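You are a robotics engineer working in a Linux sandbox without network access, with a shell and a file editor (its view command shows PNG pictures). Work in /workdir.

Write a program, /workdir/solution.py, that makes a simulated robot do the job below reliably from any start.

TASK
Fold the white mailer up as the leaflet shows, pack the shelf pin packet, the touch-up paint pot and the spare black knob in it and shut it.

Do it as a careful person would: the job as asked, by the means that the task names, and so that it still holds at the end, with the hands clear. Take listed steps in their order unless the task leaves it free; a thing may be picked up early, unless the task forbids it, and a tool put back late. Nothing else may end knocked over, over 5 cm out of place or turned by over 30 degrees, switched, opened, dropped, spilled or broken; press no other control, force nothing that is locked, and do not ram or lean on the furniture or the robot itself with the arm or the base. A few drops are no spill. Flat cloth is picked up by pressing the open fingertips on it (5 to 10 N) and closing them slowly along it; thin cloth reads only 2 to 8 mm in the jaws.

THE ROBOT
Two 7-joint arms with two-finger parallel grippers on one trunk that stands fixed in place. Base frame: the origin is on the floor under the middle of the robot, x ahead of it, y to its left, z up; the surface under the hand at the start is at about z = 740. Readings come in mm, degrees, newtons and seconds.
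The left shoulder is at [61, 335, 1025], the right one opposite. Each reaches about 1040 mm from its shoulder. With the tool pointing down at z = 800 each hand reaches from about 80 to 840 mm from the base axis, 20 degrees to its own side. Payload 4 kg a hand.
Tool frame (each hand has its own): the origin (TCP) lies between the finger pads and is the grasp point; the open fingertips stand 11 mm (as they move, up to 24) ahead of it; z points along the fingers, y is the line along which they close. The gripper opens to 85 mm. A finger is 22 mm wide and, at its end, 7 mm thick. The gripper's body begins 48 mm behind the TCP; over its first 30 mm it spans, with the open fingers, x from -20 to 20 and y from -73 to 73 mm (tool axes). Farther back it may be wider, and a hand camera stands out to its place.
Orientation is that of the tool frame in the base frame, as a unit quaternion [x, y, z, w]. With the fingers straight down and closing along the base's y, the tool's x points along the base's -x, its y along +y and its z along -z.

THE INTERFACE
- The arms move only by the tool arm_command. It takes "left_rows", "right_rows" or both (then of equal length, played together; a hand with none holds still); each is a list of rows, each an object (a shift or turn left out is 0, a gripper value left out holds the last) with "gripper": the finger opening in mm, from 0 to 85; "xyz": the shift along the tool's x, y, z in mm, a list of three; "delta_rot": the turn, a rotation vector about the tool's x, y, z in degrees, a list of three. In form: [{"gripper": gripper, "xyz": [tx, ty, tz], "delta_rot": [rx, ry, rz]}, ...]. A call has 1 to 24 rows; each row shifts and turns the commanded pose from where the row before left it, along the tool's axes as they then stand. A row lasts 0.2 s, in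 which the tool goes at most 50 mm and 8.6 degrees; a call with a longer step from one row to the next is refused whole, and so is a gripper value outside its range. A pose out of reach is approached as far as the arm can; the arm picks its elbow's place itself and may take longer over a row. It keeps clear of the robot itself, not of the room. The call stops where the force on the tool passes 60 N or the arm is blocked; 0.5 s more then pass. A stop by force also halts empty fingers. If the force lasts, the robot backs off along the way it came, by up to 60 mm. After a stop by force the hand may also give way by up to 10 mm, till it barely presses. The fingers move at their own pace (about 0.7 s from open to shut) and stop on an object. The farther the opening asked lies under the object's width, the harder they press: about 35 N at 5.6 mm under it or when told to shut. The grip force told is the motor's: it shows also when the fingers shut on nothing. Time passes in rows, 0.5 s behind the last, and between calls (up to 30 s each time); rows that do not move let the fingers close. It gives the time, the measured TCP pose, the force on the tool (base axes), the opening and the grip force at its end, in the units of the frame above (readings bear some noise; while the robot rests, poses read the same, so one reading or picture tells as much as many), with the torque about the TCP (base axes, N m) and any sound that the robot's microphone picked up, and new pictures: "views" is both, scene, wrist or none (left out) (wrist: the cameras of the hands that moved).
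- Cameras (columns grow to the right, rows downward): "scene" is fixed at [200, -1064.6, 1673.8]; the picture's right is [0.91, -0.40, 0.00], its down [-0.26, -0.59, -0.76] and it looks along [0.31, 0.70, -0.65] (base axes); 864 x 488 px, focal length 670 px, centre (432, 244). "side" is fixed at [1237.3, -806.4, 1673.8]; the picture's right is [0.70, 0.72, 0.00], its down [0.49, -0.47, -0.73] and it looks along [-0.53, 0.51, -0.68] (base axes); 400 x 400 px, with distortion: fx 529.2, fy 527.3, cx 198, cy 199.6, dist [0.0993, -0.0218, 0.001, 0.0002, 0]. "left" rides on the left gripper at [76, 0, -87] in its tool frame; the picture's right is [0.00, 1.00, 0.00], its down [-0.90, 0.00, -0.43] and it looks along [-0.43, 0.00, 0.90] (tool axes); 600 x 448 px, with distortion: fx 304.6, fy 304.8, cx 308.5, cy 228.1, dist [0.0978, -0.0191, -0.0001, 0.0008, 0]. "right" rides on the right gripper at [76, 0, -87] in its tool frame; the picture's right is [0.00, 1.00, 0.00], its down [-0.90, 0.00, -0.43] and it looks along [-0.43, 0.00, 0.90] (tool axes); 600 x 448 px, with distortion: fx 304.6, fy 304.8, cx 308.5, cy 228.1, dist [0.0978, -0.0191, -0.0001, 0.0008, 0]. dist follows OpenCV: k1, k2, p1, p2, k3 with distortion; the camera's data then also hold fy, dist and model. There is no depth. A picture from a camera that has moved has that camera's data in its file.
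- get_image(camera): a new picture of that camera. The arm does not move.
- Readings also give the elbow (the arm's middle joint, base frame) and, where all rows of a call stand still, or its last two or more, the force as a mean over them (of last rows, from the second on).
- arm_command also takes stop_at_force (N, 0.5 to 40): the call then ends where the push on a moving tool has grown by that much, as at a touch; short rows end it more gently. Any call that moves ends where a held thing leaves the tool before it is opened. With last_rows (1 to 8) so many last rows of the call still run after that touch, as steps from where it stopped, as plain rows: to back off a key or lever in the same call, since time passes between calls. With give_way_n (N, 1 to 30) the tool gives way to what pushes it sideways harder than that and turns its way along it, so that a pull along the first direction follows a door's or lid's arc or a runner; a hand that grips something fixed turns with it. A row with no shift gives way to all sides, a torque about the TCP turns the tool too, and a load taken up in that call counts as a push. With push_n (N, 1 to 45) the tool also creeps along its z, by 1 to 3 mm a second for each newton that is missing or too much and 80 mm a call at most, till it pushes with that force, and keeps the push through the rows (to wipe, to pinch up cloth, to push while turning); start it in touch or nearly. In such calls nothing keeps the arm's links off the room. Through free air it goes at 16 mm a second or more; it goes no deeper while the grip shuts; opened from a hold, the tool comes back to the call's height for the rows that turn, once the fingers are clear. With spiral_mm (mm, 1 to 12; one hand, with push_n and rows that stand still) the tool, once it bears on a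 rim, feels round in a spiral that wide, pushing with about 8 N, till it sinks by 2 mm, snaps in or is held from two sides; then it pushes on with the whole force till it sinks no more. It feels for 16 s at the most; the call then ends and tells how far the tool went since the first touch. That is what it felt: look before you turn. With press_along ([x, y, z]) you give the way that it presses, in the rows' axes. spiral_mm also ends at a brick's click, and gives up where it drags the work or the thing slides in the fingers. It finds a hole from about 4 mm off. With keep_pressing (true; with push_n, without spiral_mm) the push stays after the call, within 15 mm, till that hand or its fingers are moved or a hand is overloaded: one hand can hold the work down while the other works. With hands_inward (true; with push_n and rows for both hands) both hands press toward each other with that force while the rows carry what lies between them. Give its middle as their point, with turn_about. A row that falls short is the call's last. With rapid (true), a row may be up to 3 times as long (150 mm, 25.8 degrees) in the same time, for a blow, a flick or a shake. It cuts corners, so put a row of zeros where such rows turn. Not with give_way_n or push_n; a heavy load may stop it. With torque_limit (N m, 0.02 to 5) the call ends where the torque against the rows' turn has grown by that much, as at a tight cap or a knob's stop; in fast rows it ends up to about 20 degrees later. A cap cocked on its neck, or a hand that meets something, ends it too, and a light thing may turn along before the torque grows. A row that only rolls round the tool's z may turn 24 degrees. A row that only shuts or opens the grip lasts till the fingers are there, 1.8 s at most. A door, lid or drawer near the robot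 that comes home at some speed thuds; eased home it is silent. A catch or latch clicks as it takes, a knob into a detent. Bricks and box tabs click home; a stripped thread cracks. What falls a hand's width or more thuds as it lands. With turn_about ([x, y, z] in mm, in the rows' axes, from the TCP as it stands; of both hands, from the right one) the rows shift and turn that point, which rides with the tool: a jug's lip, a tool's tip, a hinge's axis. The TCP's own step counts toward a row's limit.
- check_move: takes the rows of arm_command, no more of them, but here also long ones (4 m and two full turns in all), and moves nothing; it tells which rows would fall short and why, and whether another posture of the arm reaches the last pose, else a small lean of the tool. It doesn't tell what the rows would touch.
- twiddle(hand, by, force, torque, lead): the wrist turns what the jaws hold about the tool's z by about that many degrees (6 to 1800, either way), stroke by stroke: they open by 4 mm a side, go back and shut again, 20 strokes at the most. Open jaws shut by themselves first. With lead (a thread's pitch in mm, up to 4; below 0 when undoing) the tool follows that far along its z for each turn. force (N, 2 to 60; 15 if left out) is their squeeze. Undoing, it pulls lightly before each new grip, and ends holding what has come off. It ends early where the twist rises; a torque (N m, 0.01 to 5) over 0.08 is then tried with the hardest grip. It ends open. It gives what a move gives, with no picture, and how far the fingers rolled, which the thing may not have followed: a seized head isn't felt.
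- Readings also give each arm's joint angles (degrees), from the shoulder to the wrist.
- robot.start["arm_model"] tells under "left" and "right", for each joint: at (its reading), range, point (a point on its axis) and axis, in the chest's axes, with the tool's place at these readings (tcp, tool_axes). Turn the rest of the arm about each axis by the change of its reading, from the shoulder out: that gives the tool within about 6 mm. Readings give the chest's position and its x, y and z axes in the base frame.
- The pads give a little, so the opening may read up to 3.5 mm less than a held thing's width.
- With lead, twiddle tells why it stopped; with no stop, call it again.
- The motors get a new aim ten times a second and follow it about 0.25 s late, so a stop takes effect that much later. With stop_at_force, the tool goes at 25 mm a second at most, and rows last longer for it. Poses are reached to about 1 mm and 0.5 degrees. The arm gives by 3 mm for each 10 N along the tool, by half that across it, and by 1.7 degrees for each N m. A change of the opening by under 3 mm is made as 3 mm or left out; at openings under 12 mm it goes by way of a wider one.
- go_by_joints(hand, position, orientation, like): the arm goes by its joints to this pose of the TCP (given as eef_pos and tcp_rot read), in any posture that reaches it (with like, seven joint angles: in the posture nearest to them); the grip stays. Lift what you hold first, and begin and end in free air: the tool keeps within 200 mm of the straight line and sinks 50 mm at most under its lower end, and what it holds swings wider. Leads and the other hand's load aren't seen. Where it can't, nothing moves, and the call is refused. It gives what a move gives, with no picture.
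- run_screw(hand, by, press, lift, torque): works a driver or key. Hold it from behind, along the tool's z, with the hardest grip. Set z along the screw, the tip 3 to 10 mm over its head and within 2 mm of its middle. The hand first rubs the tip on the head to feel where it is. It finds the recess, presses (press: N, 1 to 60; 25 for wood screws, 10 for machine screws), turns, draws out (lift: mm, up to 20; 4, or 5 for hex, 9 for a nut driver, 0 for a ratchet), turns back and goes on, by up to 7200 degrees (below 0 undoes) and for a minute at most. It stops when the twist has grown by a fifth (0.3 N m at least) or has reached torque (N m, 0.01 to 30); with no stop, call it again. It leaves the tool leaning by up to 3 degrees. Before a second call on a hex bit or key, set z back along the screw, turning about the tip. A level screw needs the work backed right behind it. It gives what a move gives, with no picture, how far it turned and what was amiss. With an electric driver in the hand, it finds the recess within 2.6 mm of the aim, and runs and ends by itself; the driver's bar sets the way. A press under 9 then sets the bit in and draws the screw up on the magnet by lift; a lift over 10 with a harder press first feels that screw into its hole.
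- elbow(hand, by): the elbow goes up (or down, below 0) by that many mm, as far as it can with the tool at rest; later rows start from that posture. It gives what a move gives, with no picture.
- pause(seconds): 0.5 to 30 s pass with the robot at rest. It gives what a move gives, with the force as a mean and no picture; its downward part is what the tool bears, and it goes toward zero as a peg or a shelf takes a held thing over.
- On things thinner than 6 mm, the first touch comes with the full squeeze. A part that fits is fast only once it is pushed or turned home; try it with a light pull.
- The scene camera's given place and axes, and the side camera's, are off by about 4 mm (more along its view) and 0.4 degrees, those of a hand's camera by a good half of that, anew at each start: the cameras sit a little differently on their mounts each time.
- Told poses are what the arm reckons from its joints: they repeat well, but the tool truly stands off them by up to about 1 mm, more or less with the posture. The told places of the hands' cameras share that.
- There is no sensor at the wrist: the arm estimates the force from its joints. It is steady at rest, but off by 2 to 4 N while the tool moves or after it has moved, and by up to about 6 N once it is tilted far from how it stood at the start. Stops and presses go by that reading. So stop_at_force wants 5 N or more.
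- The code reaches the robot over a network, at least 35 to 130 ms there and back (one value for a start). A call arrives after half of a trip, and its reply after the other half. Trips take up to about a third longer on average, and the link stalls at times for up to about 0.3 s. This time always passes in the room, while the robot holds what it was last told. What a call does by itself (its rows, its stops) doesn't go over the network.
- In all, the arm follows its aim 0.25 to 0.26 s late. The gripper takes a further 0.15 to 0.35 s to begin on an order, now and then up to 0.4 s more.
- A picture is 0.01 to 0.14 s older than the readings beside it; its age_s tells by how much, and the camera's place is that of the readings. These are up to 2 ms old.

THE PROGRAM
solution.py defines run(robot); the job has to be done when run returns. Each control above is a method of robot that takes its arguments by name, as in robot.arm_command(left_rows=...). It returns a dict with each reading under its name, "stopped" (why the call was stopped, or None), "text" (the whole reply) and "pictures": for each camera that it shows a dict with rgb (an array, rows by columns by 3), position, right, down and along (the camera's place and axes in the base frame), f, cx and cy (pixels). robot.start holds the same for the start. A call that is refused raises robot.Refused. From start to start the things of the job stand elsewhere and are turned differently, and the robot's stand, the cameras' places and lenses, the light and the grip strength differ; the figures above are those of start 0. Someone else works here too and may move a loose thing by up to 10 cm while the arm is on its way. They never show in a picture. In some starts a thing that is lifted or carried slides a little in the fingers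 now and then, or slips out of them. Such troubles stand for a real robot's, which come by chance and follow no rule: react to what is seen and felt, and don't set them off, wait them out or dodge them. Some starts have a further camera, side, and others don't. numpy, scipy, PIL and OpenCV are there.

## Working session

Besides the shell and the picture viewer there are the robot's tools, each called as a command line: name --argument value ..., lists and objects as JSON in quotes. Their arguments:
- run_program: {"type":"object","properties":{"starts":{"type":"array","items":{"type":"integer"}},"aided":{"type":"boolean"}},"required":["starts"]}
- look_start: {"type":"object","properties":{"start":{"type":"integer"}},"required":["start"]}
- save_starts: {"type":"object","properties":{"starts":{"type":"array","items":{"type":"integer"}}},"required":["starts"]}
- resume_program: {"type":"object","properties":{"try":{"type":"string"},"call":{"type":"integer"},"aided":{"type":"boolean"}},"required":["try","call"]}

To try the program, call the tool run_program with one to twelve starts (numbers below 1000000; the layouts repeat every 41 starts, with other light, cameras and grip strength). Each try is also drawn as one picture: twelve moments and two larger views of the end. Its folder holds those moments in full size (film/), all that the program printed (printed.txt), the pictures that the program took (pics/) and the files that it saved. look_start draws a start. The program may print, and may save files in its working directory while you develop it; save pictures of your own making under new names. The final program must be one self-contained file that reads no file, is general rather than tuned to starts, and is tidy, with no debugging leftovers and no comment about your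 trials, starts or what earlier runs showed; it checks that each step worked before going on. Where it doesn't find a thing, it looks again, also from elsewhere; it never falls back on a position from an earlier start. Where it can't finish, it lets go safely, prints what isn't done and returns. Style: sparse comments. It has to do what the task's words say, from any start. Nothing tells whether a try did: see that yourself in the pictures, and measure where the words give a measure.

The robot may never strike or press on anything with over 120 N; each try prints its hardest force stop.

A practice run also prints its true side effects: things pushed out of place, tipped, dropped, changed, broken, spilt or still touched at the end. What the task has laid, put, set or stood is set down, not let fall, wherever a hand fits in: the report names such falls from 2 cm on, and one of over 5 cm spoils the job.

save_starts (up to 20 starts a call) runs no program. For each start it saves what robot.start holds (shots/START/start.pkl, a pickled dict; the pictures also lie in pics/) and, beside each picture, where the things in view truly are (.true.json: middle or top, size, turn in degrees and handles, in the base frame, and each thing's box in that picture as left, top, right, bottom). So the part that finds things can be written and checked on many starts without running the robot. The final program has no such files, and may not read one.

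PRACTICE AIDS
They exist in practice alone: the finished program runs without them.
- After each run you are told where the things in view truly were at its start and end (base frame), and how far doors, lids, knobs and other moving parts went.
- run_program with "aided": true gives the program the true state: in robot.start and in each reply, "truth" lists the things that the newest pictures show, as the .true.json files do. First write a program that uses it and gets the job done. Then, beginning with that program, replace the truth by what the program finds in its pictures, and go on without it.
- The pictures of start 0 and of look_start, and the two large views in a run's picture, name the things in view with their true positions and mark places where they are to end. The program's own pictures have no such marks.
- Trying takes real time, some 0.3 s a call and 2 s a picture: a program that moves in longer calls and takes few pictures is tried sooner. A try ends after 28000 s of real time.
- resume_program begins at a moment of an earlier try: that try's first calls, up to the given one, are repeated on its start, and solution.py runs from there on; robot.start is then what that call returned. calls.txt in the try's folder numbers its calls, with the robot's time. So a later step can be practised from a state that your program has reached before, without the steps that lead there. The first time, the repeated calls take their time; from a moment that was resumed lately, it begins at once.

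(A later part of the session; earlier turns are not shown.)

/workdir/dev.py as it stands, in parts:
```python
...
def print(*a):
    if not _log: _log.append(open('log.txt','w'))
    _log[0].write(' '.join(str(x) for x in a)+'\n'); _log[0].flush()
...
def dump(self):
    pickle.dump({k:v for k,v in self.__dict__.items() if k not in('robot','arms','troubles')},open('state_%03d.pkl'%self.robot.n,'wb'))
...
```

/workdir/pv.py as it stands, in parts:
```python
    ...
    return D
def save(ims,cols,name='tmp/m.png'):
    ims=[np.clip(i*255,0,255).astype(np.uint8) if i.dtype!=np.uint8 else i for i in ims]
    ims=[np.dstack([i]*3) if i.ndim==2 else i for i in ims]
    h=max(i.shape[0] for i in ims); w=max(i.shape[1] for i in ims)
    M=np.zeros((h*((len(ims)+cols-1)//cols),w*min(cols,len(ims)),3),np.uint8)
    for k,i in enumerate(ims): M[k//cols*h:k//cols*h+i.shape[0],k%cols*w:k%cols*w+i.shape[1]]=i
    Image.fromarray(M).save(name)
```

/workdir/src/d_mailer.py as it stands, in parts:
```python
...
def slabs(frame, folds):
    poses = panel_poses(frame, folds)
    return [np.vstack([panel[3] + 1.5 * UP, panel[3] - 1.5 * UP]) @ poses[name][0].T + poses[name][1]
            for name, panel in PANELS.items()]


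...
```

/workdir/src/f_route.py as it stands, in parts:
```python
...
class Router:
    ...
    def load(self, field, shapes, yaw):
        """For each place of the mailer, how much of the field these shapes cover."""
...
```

run_program --starts '[17,18,19,20,21,23]' --aided true

```text
start 17: the program ran to its end; ended at 1061 s after 439 calls; force stops 0; side effects: none; picture: runs/113_start17/film.png
truly, at the start (base frame, mm): white mailer middle [612.0, -30.0, 741.0], turned -180.0 degrees; shelf pin packet middle [455.0, 154.0, 750.0], turned -17.0 degrees; white mailer inside top [612.0, -34.0, 743.0], turned -180.0 degrees; touch-up paint pot middle [424.0, 92.0, 755.0], turned 14.0 degrees; spare black knob middle [631.0, 155.0, 752.0], turned -131.0 degrees; white mailer right back ear middle [502.0, -116.0, 741.0], turned to 0.0 degrees (shut 90.0, open 0.0); white mailer right lid wing middle [514.0, -202.0, 741.0], turned to 0.0 degrees (shut 90.0, open 0.0); white mailer back wall middle [612.0, -117.0, 741.0], turned to -0.0 degrees (shut 90.0, open 0.0); white mailer lid middle [613.0, -201.0, 741.0], turned to -0.0 degrees (shut 90.0, open 0.0); white mailer right outer wall middle [494.0, -31.0, 741.0], turned to -0.0 degrees (shut 90.0, open 0.0); white mailer right wall top middle [461.0, -31.0, 741.0], turned to 0.0 degrees (shut 90.0, open 0.0); white mailer right inner wall middle [429.0, -31.0, 741.0], turned to 0.0 degrees (shut 90.0, open 0.0); white mailer tuck flap middle [613.0, -282.0, 741.0], turned to -0.0 degrees (shut 90.0, open 0.0); white mailer left lid wing middle [711.0, -201.0, 741.0], turned to 0.0 degrees (shut 90.0, open 0.0); white mailer left back ear middle [722.0, -115.0, 741.0], turned to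 0.0 degrees (shut 90.0, open 0.0); white mailer right front ear middle [502.0, 54.0, 741.0], turned to -0.0 degrees (shut 90.0, open 0.0)
truly, at the end (base frame, mm): white mailer middle [523.0, -37.0, 741.0], turned -180.0 degrees; shelf pin packet middle [526.0, -64.0, 753.0], turned 0.0 degrees; white mailer inside top [523.0, -41.0, 743.0], turned -180.0 degrees; touch-up paint pot middle [551.0, -18.0, 758.0], turned 14.0 degrees; spare black knob middle [497.0, -20.0, 755.0], turned -131.0 degrees; green cloth middle [576.0, -599.0, 741.0], its own corners [[415.0, -789.0, 741.0], [720.0, -787.0, 741.0], [727.0, -422.0, 741.0], [421.0, -424.0, 741.0]], 100% lying open
truly, parts that move: white mailer right back ear turns from 90 (shut) to 0 (open) degrees: 0 at the start, -27.8 to 156.6 on the way, 89.5 at the end; white mailer right lid wing turns from 90 (shut) to 0 (open) degrees: 0 at the start, -15.5 to 163.8 on the way, 96.6 at the end; white mailer back wall turns from 90 (shut) to 0 (open) degrees: -0 at the start, -0 to 148.1 on the way, 90.9 at the end; white mailer lid turns from 90 (shut) to 0 (open) degrees: -0 at the start, -4.2 to 91.5 on the way, 91.5 at the end; white mailer right outer wall turns from 90 (shut) to 0 (open) degrees: -0 at the start, -1.3 to 90.5 on the way, 89.5 at the end; white mailer right wall top turns from 90 (shut) to 0 (open) degrees: 0 at the start, 0 to 99 on the way, 92.4 at the end; white mailer right inner wall turns from 90 (shut) to 0 (open) degrees: 0 at the start, 0 to 108.8 on the way, 86.9 at the end; white mailer tuck flap turns from 90 (shut) to 0 (open) degrees: -0 at the start, -0.9 to 107.2 on the way, 88 at the end

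start 18: the program ran to its end; ended at 1124 s after 450 calls; force stops 0; side effects: none; picture: runs/113_start18/film.png
truly, at the start (base frame, mm): white mailer middle [561.0, -133.0, 741.0], turned -61.0 degrees; shelf pin packet middle [654.0, 114.0, 750.0], turned -67.0 degrees; white mailer inside top [564.0, -131.0, 743.0], turned -61.0 degrees; touch-up paint pot middle [441.0, 112.0, 755.0], turned 32.0 degrees; spare black knob middle [588.0, 77.0, 752.0], turned 115.0 degrees; white mailer right front ear middle [541.0, -270.0, 741.0], turned to -0.0 degrees (shut 90.0, open 0.0); white mailer front wall middle [486.0, -175.0, 741.0], turned to 0.0 degrees (shut 90.0, open 0.0); white mailer right outer wall middle [619.0, -236.0, 741.0], turned to -0.0 degrees (shut 90.0, open 0.0); white mailer right wall top middle [635.0, -265.0, 741.0], turned to 0.0 degrees (shut 90.0, open 0.0); white mailer left front ear middle [433.0, -79.0, 741.0], turned to -0.0 degrees (shut 90.0, open 0.0); white mailer right inner wall middle [650.0, -293.0, 741.0], turned to 0.0 degrees (shut 90.0, open 0.0); white mailer right back ear middle [688.0, -187.0, 741.0], turned to 0.0 degrees (shut 90.0, open 0.0); white mailer left inner wall middle [471.0, 27.0, 741.0], turned to 0.0 degrees (shut 90.0, open 0.0); white mailer back wall middle [636.0, -91.0, 741.0], turned to -0.0 degrees (shut 90.0, open 0.0); white mailer left outer wall middle [503.0, -30.0, 741.0], turned to -0.0 degrees (shut 90.0, open 0.0); white mailer left wall top middle [487.0, -1.0, 741.0], turned to 0.0 degrees (shut 90.0, open 0.0)
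truly, at the end (base frame, mm): white mailer middle [508.0, -55.0, 741.0], turned 180.0 degrees; shelf pin packet middle [504.0, -84.0, 753.0], turned 179.0 degrees; white mailer inside top [508.0, -59.0, 743.0], turned 180.0 degrees; touch-up paint pot middle [535.0, -36.0, 758.0], turned 31.0 degrees; spare black knob middle [482.0, -36.0, 755.0], turned 117.0 degrees; green cloth middle [576.0, -649.0, 741.0], its own corners [[415.0, -839.0, 741.0], [720.0, -837.0, 741.0], [727.0, -472.0, 741.0], [421.0, -474.0, 741.0]], 100% lying open
truly, parts that move: white mailer right front ear turns from 90 (shut) to 0 (open) degrees: -0 at the start, -43.7 to 152.1 on the way, 89.5 at the end; white mailer front wall turns from 90 (shut) to 0 (open) degrees: 0 at the start, 0 to 150.7 on the way, 89.4 at the end; white mailer right outer wall turns from 90 (shut) to 0 (open) degrees: -0 at the start, -0.3 to 90.5 on the way, 89.5 at the end; white mailer right wall top turns from 90 (shut) to 0 (open) degrees: 0 at the start, -0.2 to 98.5 on the way, 91.1 at the end; white mailer left front ear turns from 90 (shut) to 0 (open) degrees: -0 at the start, -43.7 to 156 on the way, 89.5 at the end; white mailer right inner wall turns from 90 (shut) to 0 (open) degrees: 0 at the start, -0.2 to 109.3 on the way, 88.2 at the end; white mailer right back ear turns from 90 (shut) to 0 (open) degrees: 0 at the start, -39.8 to 172 on the way, 89.9 at the end; white mailer left inner wall turns from 90 (shut) to 0 (open) degrees: 0 at the start, 0 to 109.8 on the way, 95.2 at the end

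start 19: the program ran to its end; ended at 1060 s after 430 calls; force stops 0; side effects: wiping cloth was pushed out of place; picture: runs/113_start19/film.png
truly, at the start (base frame, mm): white mailer middle [569.0, -239.0, 742.0], turned -166.0 degrees; shelf pin packet middle [701.0, 44.0, 750.0], turned -133.0 degrees; white mailer inside top [570.0, -243.0, 743.0], turned -166.0 degrees; touch-up paint pot middle [486.0, 65.0, 755.0], turned -81.0 degrees; spare black knob middle [503.0, 11.0, 752.0], turned -100.0 degrees; white mailer right outer wall middle [454.0, -268.0, 742.0], turned to -0.0 degrees (shut 90.0, open 0.0); white mailer right wall top middle [422.0, -276.0, 742.0], turned to 0.0 degrees (shut 90.0, open 0.0); white mailer right back ear middle [483.0, -348.0, 742.0], turned to -0.0 degrees (shut 90.0, open 0.0); white mailer right inner wall middle [391.0, -284.0, 742.0], turned to 0.0 degrees (shut 90.0, open 0.0); white mailer right front ear middle [441.0, -184.0, 742.0], turned to -0.0 degrees (shut 90.0, open 0.0); white mailer right lid wing middle [515.0, -430.0, 743.0], turned to 0.0 degrees (shut 90.0, open 0.0); white mailer back wall middle [590.0, -323.0, 742.0], turned to 0.3 degrees (shut 90.0, open 0.0); white mailer front wall middle [547.0, -156.0, 742.0], turned to -0.0 degrees (shut 90.0, open 0.0); white mailer lid middle [611.0, -404.0, 743.0], turned to 0.4 degrees (shut 90.0, open 0.0); white mailer left back ear middle [696.0, -294.0, 742.0], turned to -0.0 degrees (shut 90.0, open 0.0); white mailer tuck flap middle [631.0, -483.0, 744.0], turned to -0.0 degrees (shut 90.0, open 0.0)
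truly, at the end (base frame, mm): white mailer middle [507.0, -54.0, 741.0], turned 180.0 degrees; shelf pin packet middle [504.0, -81.0, 753.0], turned 90.0 degrees; white mailer inside top [507.0, -58.0, 743.0], turned 180.0 degrees; touch-up paint pot middle [534.0, -33.0, 758.0], turned -81.0 degrees; spare black knob middle [481.0, -35.0, 755.0], turned -100.0 degrees
truly, parts that move: white mailer right outer wall turns from 90 (shut) to 0 (open) degrees: -0 at the start, -0.3 to 90.5 on the way, 89.5 at the end; white mailer right wall top turns from 90 (shut) to 0 (open) degrees: 0 at the start, -0.1 to 99.1 on the way, 92.7 at the end; white mailer right back ear turns from 90 (shut) to 0 (open) degrees: -0 at the start, -41.9 to 164.8 on the way, 89.5 at the end; white mailer right inner wall turns from 90 (shut) to 0 (open) degrees: 0 at the start, -0.1 to 109.3 on the way, 86.6 at the end; white mailer right front ear turns from 90 (shut) to 0 (open) degrees: -0 at the start, -40.3 to 153.2 on the way, 89.5 at the end; white mailer right lid wing turns from 90 (shut) to 0 (open) degrees: 0 at the start, -14.5 to 163.1 on the way, 96.5 at the end; white mailer back wall turns from 90 (shut) to 0 (open) degrees: 0.3 at the start, -0.1 to 151.4 on the way, 90.4 at the end; white mailer front wall turns from 90 (shut) to 0 (open) degrees: -0 at the start, -0 to 149.8 on the way, 88.6 at the end

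start 20: the program ran to its end; ended at 1098 s after 462 calls; force stops 0; side effects: none; picture: runs/113_start20/film.png
truly, at the start (base frame, mm): white mailer middle [535.0, -126.0, 742.0], turned 156.0 degrees; shelf pin packet middle [500.0, 121.0, 750.0], turned 91.0 degrees; white mailer inside top [533.0, -130.0, 743.0], turned 156.0 degrees; touch-up paint pot middle [619.0, 157.0, 755.0], turned 63.0 degrees; spare black knob middle [429.0, 75.0, 752.0], turned 26.0 degrees; white mailer back wall middle [500.0, -205.0, 742.0], turned to 0.3 degrees (shut 90.0, open 0.0); white mailer lid middle [466.0, -282.0, 742.0], turned to 0.4 degrees (shut 90.0, open 0.0); white mailer left back ear middle [601.0, -248.0, 742.0], turned to -0.0 degrees (shut 90.0, open 0.0); white mailer left lid wing middle [556.0, -322.0, 743.0], turned to 0.2 degrees (shut 90.0, open 0.0); white mailer right back ear middle [400.0, -159.0, 742.0], turned to -0.0 degrees (shut 90.0, open 0.0); white mailer right lid wing middle [375.0, -243.0, 742.0], turned to -0.0 degrees (shut 90.0, open 0.0); white mailer tuck flap middle [434.0, -356.0, 743.0], turned to 0.0 degrees (shut 90.0, open 0.0); white mailer left outer wall middle [643.0, -173.0, 742.0], turned to -0.0 degrees (shut 90.0, open 0.0); white mailer right outer wall middle [427.0, -78.0, 742.0], turned to 0.0 degrees (shut 90.0, open 0.0); white mailer left wall top middle [673.0, -187.0, 742.0], turned to 0.0 degrees (shut 90.0, open 0.0); white mailer right wall top middle [396.0, -65.0, 742.0], turned to 0.0 degrees (shut 90.0, open 0.0)
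truly, at the end (base frame, mm): white mailer middle [512.0, -47.0, 741.0], turned 180.0 degrees; shelf pin packet middle [511.0, -72.0, 753.0], turned 90.0 degrees; white mailer inside top [512.0, -51.0, 743.0], turned 180.0 degrees; touch-up paint pot middle [538.0, -27.0, 758.0], turned 63.0 degrees; spare black knob middle [484.0, -27.0, 755.0], turned 26.0 degrees; green cloth middle [576.0, -549.0, 741.0], its own corners [[415.0, -739.0, 741.0], [720.0, -737.0, 741.0], [726.0, -372.0, 741.0], [422.0, -373.0, 741.0]], 100% lying open; filler tub middle [505.0, -797.0, 761.0], turned -90.0 degrees; stain bottle middle [593.0, -797.0, 773.0], turned -90.0 degrees; roller sleeve middle [675.0, -797.0, 778.0], turned 90.0 degrees
truly, parts that move: white mailer back wall turns from 90 (shut) to 0 (open) degrees: 0.3 at the start, -0.1 to 151.9 on the way, 91 at the end; white mailer lid turns from 90 (shut) to 0 (open) degrees: 0.4 at the start, -4.6 to 91.4 on the way, 91.4 at the end; white mailer left back ear turns from 90 (shut) to 0 (open) degrees: -0 at the start, -22.8 to 153.9 on the way, 89.5 at the end; white mailer left lid wing turns from 90 (shut) to 0 (open) degrees: 0.2 at the start, -14.9 to 160.3 on the way, 94.8 at the end; white mailer right back ear turns from 90 (shut) to 0 (open) degrees: -0 at the start, -43.7 to 164.9 on the way, 89.5 at the end; white mailer right lid wing turns from 90 (shut) to 0 (open) degrees: -0 at the start, -15.5 to 159.8 on the way, 94.2 at the end; white mailer tuck flap turns from 90 (shut) to 0 (open) degrees: 0 at the start, -0.1 to 114.2 on the way, 88.1 at the end; white mailer left outer wall turns from 90 (shut) to 0 (open) degrees: -0 at the start, -0 to 90.6 on the way, 89.5 at the end

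start 21: the program ran to its end; ended at 1161 s after 484 calls; force stops 0; side effects: none; picture: runs/113_start21/film.png
truly, at the start (base frame, mm): white mailer middle [522.0, -139.0, 741.0], turned 66.0 degrees; shelf pin packet middle [572.0, 147.0, 750.0], turned 124.0 degrees; white mailer inside top [519.0, -137.0, 743.0], turned 66.0 degrees; touch-up paint pot middle [666.0, 126.0, 755.0], turned -174.0 degrees; spare black knob middle [473.0, 82.0, 752.0], turned -77.0 degrees; white mailer right lid wing middle [406.0, 21.0, 741.0], turned to 0.0 degrees (shut 90.0, open 0.0); white mailer left outer wall middle [474.0, -247.0, 741.0], turned to -0.0 degrees (shut 90.0, open 0.0); white mailer left wall top middle [461.0, -277.0, 741.0], turned to 0.0 degrees (shut 90.0, open 0.0); white mailer left inner wall middle [448.0, -306.0, 741.0], turned to 0.0 degrees (shut 90.0, open 0.0); white mailer right back ear middle [490.0, -4.0, 741.0], turned to 0.0 degrees (shut 90.0, open 0.0); white mailer left front ear middle [555.0, -274.0, 741.0], turned to -0.0 degrees (shut 90.0, open 0.0); white mailer left back ear middle [400.0, -205.0, 741.0], turned to 0.0 degrees (shut 90.0, open 0.0); white mailer right inner wall middle [597.0, 28.0, 741.0], turned to 0.0 degrees (shut 90.0, open 0.0); white mailer front wall middle [601.0, -174.0, 741.0], turned to 0.0 degrees (shut 90.0, open 0.0); white mailer right wall top middle [584.0, -1.0, 741.0], turned to 0.0 degrees (shut 90.0, open 0.0); white mailer back wall middle [444.0, -104.0, 741.0], turned to -0.0 degrees (shut 90.0, open 0.0)
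truly, at the end (base frame, mm): white mailer middle [475.0, -74.0, 741.0], turned 180.0 degrees; shelf pin packet middle [473.0, -99.0, 753.0], turned 90.0 degrees; white mailer inside top [475.0, -78.0, 743.0], turned 180.0 degrees; touch-up paint pot middle [504.0, -44.0, 761.0], turned -112.0 degrees; spare black knob middle [445.0, -52.0, 755.0], turned -78.0 degrees; green cloth middle [526.0, -599.0, 741.0], its own corners [[365.0, -789.0, 741.0], [670.0, -787.0, 741.0], [676.0, -422.0, 741.0], [373.0, -423.0, 741.0]], 100% lying open
truly, parts that move: white mailer right lid wing turns from 90 (shut) to 0 (open) degrees: 0 at the start, -15.1 to 164.4 on the way, 96.5 at the end; white mailer left outer wall turns from 90 (shut) to 0 (open) degrees: -0 at the start, -0 to 90.6 on the way, 89.5 at the end; white mailer left wall top turns from 90 (shut) to 0 (open) degrees: 0 at the start, 0 to 98.3 on the way, 91.3 at the end; white mailer left inner wall turns from 90 (shut) to 0 (open) degrees: 0 at the start, 0 to 108.6 on the way, 88 at the end; white mailer right back ear turns from 90 (shut) to 0 (open) degrees: 0 at the start, -50.5 to 164 on the way, 89.5 at the end; white mailer left front ear turns from 90 (shut) to 0 (open) degrees: -0 at the start, -45.1 to 160.6 on the way, 89.5 at the end; white mailer left back ear turns from 90 (shut) to 0 (open) degrees: 0 at the start, -50.5 to 157 on the way, 89.5 at the end; white mailer right inner wall turns from 90 (shut) to 0 (open) degrees: 0 at the start, 0 to 107.7 on the way, 89.2 at the end

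start 23: the program ran to its end; ended at 884 s after 364 calls; force stops 0; side effects: none; picture: runs/113_start23/film.png
truly, at the start (base frame, mm): white mailer middle [514.0, -261.0, 742.0], turned -92.0 degrees; shelf pin packet middle [682.0, 26.0, 750.0], turned 121.0 degrees; white mailer inside top [518.0, -262.0, 743.0], turned -92.0 degrees; touch-up paint pot middle [382.0, 34.0, 755.0], turned 27.0 degrees; spare black knob middle [600.0, 1.0, 752.0], turned 35.0 degrees; white mailer right outer wall middle [509.0, -379.0, 742.0], turned to 0.7 degrees (shut 90.0, open 0.0); white mailer right wall top middle [508.0, -412.0, 742.0], turned to 0.4 degrees (shut 90.0, open 0.0); white mailer right back ear middle [594.0, -375.0, 742.0], turned to -0.0 degrees (shut 90.0, open 0.0); white mailer right front ear middle [425.0, -368.0, 742.0], turned to 0.0 degrees (shut 90.0, open 0.0); white mailer back wall middle [600.0, -265.0, 742.0], turned to -0.0 degrees (shut 90.0, open 0.0); white mailer front wall middle [428.0, -258.0, 742.0], turned to 0.0 degrees (shut 90.0, open 0.0); white mailer right inner wall middle [506.0, -444.0, 743.0], turned to 0.3 degrees (shut 90.0, open 0.0); white mailer right lid wing middle [681.0, -367.0, 741.0], turned to 0.0 degrees (shut 90.0, open 0.0); white mailer lid middle [684.0, -269.0, 741.0], turned to 0.0 degrees (shut 90.0, open 0.0); white mailer left outer wall middle [519.0, -143.0, 742.0], turned to 0.1 degrees (shut 90.0, open 0.0); white mailer left back ear middle [603.0, -155.0, 742.0], turned to -0.0 degrees (shut 90.0, open 0.0)
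truly, at the end (base frame, mm): white mailer middle [467.0, -15.0, 741.0], turned 90.0 degrees; shelf pin packet middle [682.0, 26.0, 750.0], turned 121.0 degrees; white mailer inside top [463.0, -16.0, 743.0], turned 90.0 degrees; touch-up paint pot middle [382.0, 34.0, 755.0], turned 27.0 degrees; spare black knob middle [600.0, 1.0, 752.0], turned 35.0 degrees; white mailer tuck flap middle [405.0, -16.0, 936.0], turned to 0.8 degrees (shut 90.0, open 0.0); white mailer lid middle [407.0, -16.0, 855.0], turned to -0.5 degrees (shut 90.0, open 0.0); white mailer left lid wing middle [407.0, -114.0, 856.0], turned to -2.0 degrees (shut 90.0, open 0.0); white mailer right lid wing middle [407.0, 83.0, 856.0], turned to 0.4 degrees (shut 90.0, open 0.0); white mailer left wall top middle [467.0, -101.0, 801.0], turned to 90.3 degrees (shut 90.0, open 0.0); white mailer back wall middle [409.0, -16.0, 771.0], turned to 88.8 degrees (shut 90.0, open 0.0); white mailer left back ear middle [435.0, -101.0, 770.0], turned to 89.5 degrees (shut 90.0, open 0.0); white mailer left inner wall middle [467.0, -97.0, 771.0], turned to 89.0 degrees (shut 90.0, open 0.0); white mailer left outer wall middle [467.0, -104.0, 771.0], turned to 89.5 degrees (shut 90.0, open 0.0); white mailer front wall middle [523.0, -15.0, 771.0], turned to 89.9 degrees (shut 90.0, open 0.0); white mailer right back ear middle [399.0, 92.0, 769.0], turned to -24.8 degrees (shut 90.0, open 0.0)
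truly, parts that move: white mailer right outer wall turns from 90 (shut) to 0 (open) degrees: 0.7 at the start, -1.7 to 4.2 on the way, 0.1 at the end; white mailer right wall top turns from 90 (shut) to 0 (open) degrees: 0.4 at the start, 0.1 to 3 on the way, 0.9 at the end; white mailer right back ear turns from 90 (shut) to 0 (open) degrees: -0 at the start, -48.6 to 0.5 on the way, -24.8 at the end; white mailer right front ear turns from 90 (shut) to 0 (open) degrees: 0 at the start, -39.8 to 158 on the way, 93.3 at the end; white mailer back wall turns from 90 (shut) to 0 (open) degrees: -0 at the start, -0 to 153.2 on the way, 88.8 at the end; white mailer front wall turns from 90 (shut) to 0 (open) degrees: 0 at the start, 0 to 149.7 on the way, 89.9 at the end; white mailer right inner wall turns from 90 (shut) to 0 (open) degrees: 0.3 at the start, 0.2 to 1.5 on the way, 0.9 at the end; white mailer right lid wing turns from 90 (shut) to 0 (open) degrees: 0 at the start, 0 to 0.7 on the way, 0.4 at the end
```

```bash
cd /workdir; ./S; for d in runs/113*; do grep -h "stands.*back=" $d/log.txt | cut -c1-120; done
```

```text
== 113_start17 drags 2 changed [0, 3150, 1818, 1393]
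   J#24 look/travel right [ 381. -307. 1060.] [ 30.  10. -17.] [-109   24 -125  112   16   63   11]
DONE 437
END w+=97
== 113_start18 drags 5 changed [0, 2988, 1835, 1171]
#27 lay_out NOT FOUND 562,-134,-61 q0.11 | err [17.5 40.8 64.4] 
DONE 448
END w+=96 t-=84 i-=95
== 113_start19 drags 2 changed [0, 2797, 2386, 1228]
   lag #74 hold_down/bear left [-0.8 -1.5 20.3] 38 [ 35  60 -44  99  94  61  54]
#118 side 535,-235,90 q0.55 e--=-20 e-+=-21 | err [1.5 0.3 0. ] bw=86
#138 side 535,-235,90 q0.61 e--=92 e-+=92 | err [1.9 0.3 0. ] bw=80 Lbe=93 Lfe=93
#179 is_locked 532,-236,90 q0.42 o-=90 | err [-0.6  0.4 -0.4] bw=88 Lbe=90 Liw=86 Low=90 Lwt=93
#274 stands 478,-295,89 q0.72 w+=92 | err [ 0.3  1.  -0.2] Rlidwing=97
#426 stands 508,-54,179 q0.70 lid=88 | err [ 0.7 -0.1 -0.6] Llidwing=99 lid=91
DONE 428
END w+=96 t-=95 i-=84 w-=99
== 113_start20 drags 3 changed [0, 2929, 1933, 1383]
   J#24 look/travel right [ 381. -307. 1060.] [ 30.  10. -17.] [-109   24 -125  112   16   63   10]
   lag #110 hold_down/bear left [ 1.8 -2.2 20.3] 38 [ 32  56 -43 114  98  61  38]
DONE 460
END w-=95
== 113_start21 drags 4 changed [0, 2610, 0, 1546, 1136]
While trying to pack the paint pot: stopped in row 7 (left hand): the held thing left the tool; the commanded pose is now the measured one
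   set aside paint pot
   MOVED paint pot 168 [504.  85.]
DONE 482
END w+=96
== 113_start23 drags 5 changed []
   J#24 look/travel right [ 381. -307. 1060.] [ 30.  10. -17.] [-109   23 -125  112   16   63   11]
   J#240 fold_flap/travel left [362. 134. 858.] [470. -39. -14.] [-36  30 -42 144 -97  20 -14]
   note #241 side/fold_flap ['left REACH: row 1 (row 1: joint 4 at its end (1 is at the shoulder); short by 21.0 m']
While trying to lock the side wall on the left: out of reach of the left hand
#252 is_locked 468,-17,90 q0.96 o+=0 | err [-0.1 -0.8 -0.2] 
   J#268 fold_flap/travel left [362. 134. 858.] [470. -39. -14.] [ -37   30  -44  144 -100   19  -12]
   note #269 side/fold_flap ['left REACH: row 2 (row 2: joint 4, 5 at its end (1 is at the shoulder); short by 35.']
While trying to lock the side wall on the left: out of reach of the left hand
#280 is_locked 467,-16,90 q0.98 o+=0 | err [ 0.7 -1.  -0.4] 
   J#296 fold_flap/travel left [362. 135. 858.] [470. -39. -14.] [-38  31 -45 144 -99  19 -12]
   note #297 side/fold_flap ['left REACH: row 1 (row 1: joint 4 at its end (1 is at the shoulder); short by 21.0 m']
While trying to lock the side wall on the left: out of reach of the left hand
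#308 is_locked 468,-16,90 q0.97 o+=0 | err [ 0.6 -0.8 -0.5] 
   J#324 fold_flap/travel left [362. 134. 858.] [470. -39. -14.] [-38  31 -45 144 -99  18 -12]
   note #325 side/fold_flap ['left REACH: row 2 (row 2: joint 4, 5 at its end (1 is at the shoulder); short by 35.']
While trying to lock the side wall on the left: out of reach of the left hand
#336 is_locked 468,-17,89 q0.98 o+=0 | err [ 0.5 -0.7 -0.6] 
   J#352 fold_flap/travel left [362. 134. 858.] [470. -39. -14.] [ -37   30  -44  144 -100   19  -12]
   note #353 side/fold_flap ['left REACH: row 1 (row 1: joint 4 at its end (1 is at the shoulder); short by 21.0 m']
While trying to lock the side wall on the left: out of reach of the left hand
#364 is_locked 467,-16,90 q0.97 o+=0 | err [-0.  -1.4 -0.2] 
Traceback (most recent call last):
  File "/workdir/dev.py", line 98, in drive
    else: J.achieve(what,action,check)
          ~~~~~~~~~^^^^^^^^^^^^^^^^^^^
  File "/workdir/src/k_job.py", line 77, in achieve
    raise Failed(f'five tries to {what} did not hold')
dev.Failed: five tries to lock the side wall on the left did not hold
#112 stands 586,-73,179 q0.80 back=92 | err [ 1.   0.6 -0.5] bw=88 Lbe=-13 lid=8 Rbe=-13
#124 stands 553,-117,-179 q0.92 back=91 | err [ 1.2 -2.   0.4] bw=89 Lbe=-20 Rbe=-20
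#103 stands 613,-124,179 q0.91 back=91 | err [-0.   0.2 -0.3] bw=91 Rbe=-22
#137 stands 576,-37,-180 q0.91 back=92 | err [ 0.8 -1.9  0.4] bw=91 Lbe=-23 Rbe=-23
#132 stands 500,-82,-179 q0.96 back=92 | err [ 0.5  1.1 -0.3] bw=91 fw=87 Lbe=-27 Rbe=-27
#140 stands 503,-133,-178 q0.96 back=91 | err [ 1.7 -0.1  0.1] bw=91 Lbe=-26 Rbe=-26
```

```bash
cd /workdir && cut -c1-150 runs/113_start19/log.txt | head -14; cut -c1-150 runs/113_start23/log.txt | head -18
```

```text
#16 survey near 380 569,-239,-166 q0.93 | err [ 0.4 -0.5  0.2] 
    {'shelf pin packet': array([703.,  45.]), 'paint pot': array([487.,  65.]), 'black knob': array([503.,  10.])}
#27 lay_out 607,-142,176 q0.93 | err [0.6 0.4 0. ] 
#32 lay_out 607,-143,176 q0.93 | err [ 1.1 -0.9 -0. ] 
#64 stands 610,-131,176 q0.96 front=89 | err [ 1.3 -1.1 -0. ] fw=89 Lfe=-20 Rfe=-20
   lag #74 hold_down/bear left [-0.8 -1.5 20.3] 38 [ 35  60 -44  99  94  61  54]
#103 stands 613,-124,179 q0.91 back=91 | err [-0.   0.2 -0.3] bw=91 Rbe=-22
#118 side 535,-235,90 q0.55 e--=-20 e-+=-21 | err [1.5 0.3 0. ] bw=86
#138 side 535,-235,90 q0.61 e--=92 e-+=92 | err [1.9 0.3 0. ] bw=80 Lbe=93 Lfe=93
   note #164 side/lock_wall ['heard: click, click']
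#179 is_locked 532,-236,90 q0.42 o-=90 | err [-0.6  0.4 -0.4] bw=88 Lbe=90 Liw=86 Low=90 Lwt=93
#192 side 476,-297,91 q0.90 e+-=-19 e++=-23 | err [ 0.6  0.4 -0.3] Lfe=90
#210 side 478,-297,90 q0.91 e+-=92 e++=92 | err [ 0.9  0.2 -0.2] Rfe=90
   note #235 side/lock_wall ['heard: click, click']
   J#24 look/travel right [ 381. -307. 1060.] [ 30.  10. -17.] [-109   23 -125  112   16   63   11]
#32 survey near 332 514,-261,-93 q0.96 | err [ 0.5 -0.1 -0.5] 
    {'shelf pin packet': array([684.,  27.]), 'paint pot': array([383.,  34.]), 'black knob': array([601.,   2.])}
#43 lay_out 486,-205,-143 q0.94 | err [ 0.6 -0.1  0.3] 
#47 lay_out 487,-205,-143 q0.93 | err [ 1.8 -0.5  0.3] 
#60 lay_out 494,-131,179 q0.99 | err [ 1.3 -0.  -0.3] 
#65 lay_out 494,-130,179 q0.99 | err [ 1.2  0.9 -0.4] 
#74 lay_out 500,-146,-179 q0.98 | err [ 1.2  0.6 -0.1] 
#103 stands 501,-132,-179 q0.96 front=89 | err [ 1.2 -0.3  0.2] fw=89 Lfe=-20 Rfe=-20
#140 stands 503,-133,-178 q0.96 back=91 | err [ 1.7 -0.1  0.1] bw=91 Lbe=-26 Rbe=-26
#155 side 519,-178,90 q0.98 e--=-20 e-+=-26 | err [1.8 0.4 0.2] bw=87
#175 side 519,-177,90 q0.99 e--=92 e-+=92 | err [1.7 0.7 0.1] bw=79 Lbe=94 Lfe=74
   note #201 side/lock_wall ['heard: click, click']
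#217 is_locked 516,-178,90 q0.93 o-=90 | err [-0.6  0.3 -0.2] bw=88 Lbe=90 Liw=89 Low=90 Lwt=90
#231 side 466,-16,90 q0.99 e+-=-18 e++=-25 | err [-1.2 -0.3 -0.2] Lfe=90
   J#240 fold_flap/travel left [362. 134. 858.] [470. -39. -14.] [-36  30 -42 144 -97  20 -14]
   note #241 side/fold_flap ['left REACH: row 1 (row 1: joint 4 at its end (1 is at the shoulder); short by 21.0 m']
While trying to lock the side wall on the left: out of reach of the left hand
```

View /workdir/runs/113_start19/film.png

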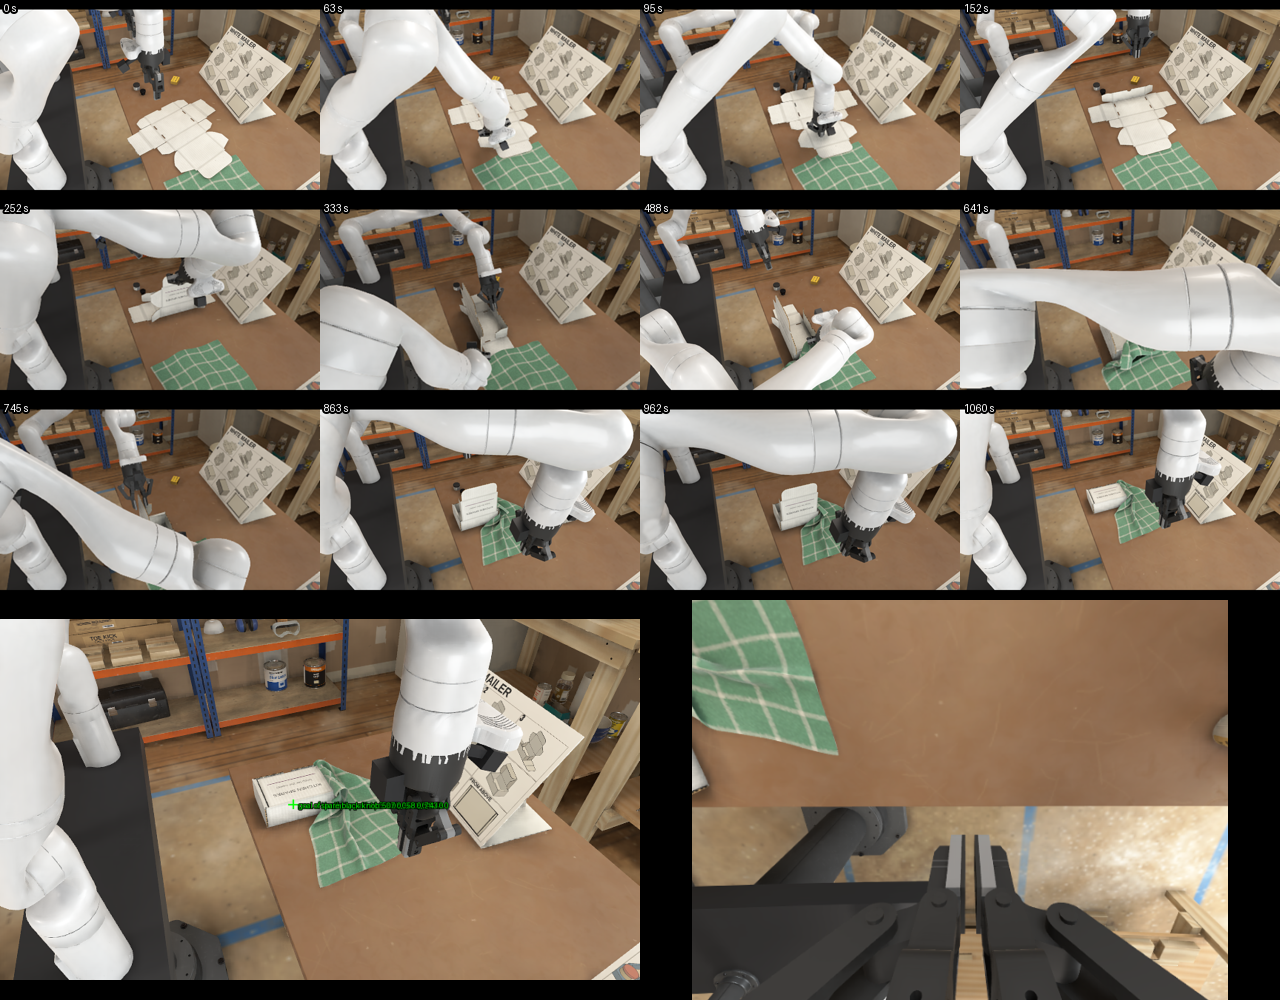

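```bash
cd /workdir && cat > tmp/t21.py <<'E'
import dev,pickle,glob,builtins
from dev import *
from PIL import Image
seen={}
for d in sorted(glob.glob('runs/*_start*')):
    if d.split('/')[1][:3] in ('080','085','093','106','113'):
        f=sorted(glob.glob(d+'/state_*.pkl'))
        seen[int(d.split('start')[1])]=f[0]
tiles=[]
for s,f in sorted(seen.items()):
    S=pickle.load(open(f,'rb')); T=S['table']
    im=np.zeros(T.inside.shape+(3,),np.uint8); im[T.inside>0]=(150,110,80); im[T.cloth<0]=(60,160,90); im[T.standing<0]=(60,60,200)
    for sl in slabs(S['box'],S['folds']):
        cv2.fillConvexPoly(im,cv2.convexHull(((sl[:,:2]-T.cells[0,0,:2])/4)[:,::-1].round().astype(np.int32)),(255,255,255))
    for n,fr in S['things'].items(): cv2.circle(im,tuple(((fr.origin[:2]-T.cells[0,0,:2])/4)[::-1].round().astype(int).tolist()),RADIUS[n]//4,(255,255,0),-1)
    im=np.ascontiguousarray(im[::-1,::-1]); cv2.putText(im,str(s),(3,18),0,0.6,(255,0,0),2); tiles.append(im)
    builtins.print(s,'near',T.near,'left edge',T.cells[T.inside>0][:,1].max(),'cloth',T.cells[T.cloth<0][:,1].max(),[tuple(fr.origin[:2].round().astype(int).tolist()) for fr in S['things'].values()])
while len(tiles)%4: tiles.append(tiles[0]*0)
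Image.fromarray(np.vstack([np.hstack(tiles[i:i+4]) for i in range(0,len(tiles),4)])).save('tmp/m.png')
pickle.dump(seen,open('tmp/surveys.pkl','wb'))
E
./R tmp/t21.py
```

```text
0 near 384.0 left edge 100.0 cloth -512.0 [(544, 26), (624, 34), (468, -2)]
1 near 328.0 left edge 200.0 cloth -412.0 [(484, 68), (387, 44), (556, 50)]
2 near 332.0 left edge 148.0 cloth -460.0 [(538, 92), (400, 87), (446, 24)]
3 near 332.0 left edge 148.0 cloth -464.0 [(610, 50), (421, 46), (426, -16)]
4 near 380.0 left edge 148.0 cloth -464.0 [(556, 98), (453, 47), (516, 26)]
5 near 332.0 left edge 200.0 cloth -412.0 [(417, 129), (666, 71), (580, 122)]
6 near 328.0 left edge 252.0 cloth -364.0 [(526, 178), (443, 155), (521, 95)]
7 near 380.0 left edge 148.0 cloth -464.0 [(598, 98), (482, 96), (715, 57)]
8 near 432.0 left edge 248.0 cloth -364.0 [(668, 178), (468, 184), (746, 178)]
9 near 332.0 left edge 200.0 cloth -416.0 [(714, 118), (396, 145), (460, 98)]
10 near 428.0 left edge 200.0 cloth -412.0 [(664, 84), (491, 134), (756, 144)]
11 near 332.0 left edge 248.0 cloth -364.0 [(712, 190), (641, 101), (583, 138)]
12 near 332.0 left edge 248.0 cloth -360.0 [(476, 166), (381, 192), (713, 191)]
13 near 332.0 left edge 100.0 cloth -512.0 [(445, -66), (679, 28), (501, 12)]
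14 near 332.0 left edge 200.0 cloth -412.0 [(672, 40), (540, 86), (471, 120)]
15 near 432.0 left edge 200.0 cloth -412.0 [(480, 112), (746, 145), (580, 144)]
16 near 380.0 left edge 200.0 cloth -412.0 [(488, 153), (736, 50), (633, 144)]
17 near 380.0 left edge 200.0 cloth -412.0 [(454, 157), (424, 93), (632, 154)]
18 near 380.0 left edge 148.0 cloth -464.0 [(654, 114), (442, 109), (589, 76)]
19 near 380.0 left edge 152.0 cloth -468.0 [(703, 45), (487, 65), (503, 10)]
20 near 380.0 left edge 248.0 cloth -364.0 [(500, 120), (620, 154), (428, 74)]
21 near 332.0 left edge 200.0 cloth -412.0 [(572, 150), (666, 128), (474, 82)]
22 near 332.0 left edge 152.0 cloth -460.0 [(568, 64), (444, 77), (686, -21)]
23 near 332.0 left edge 152.0 cloth -468.0 [(684, 27), (383, 34), (601, 2)]
```

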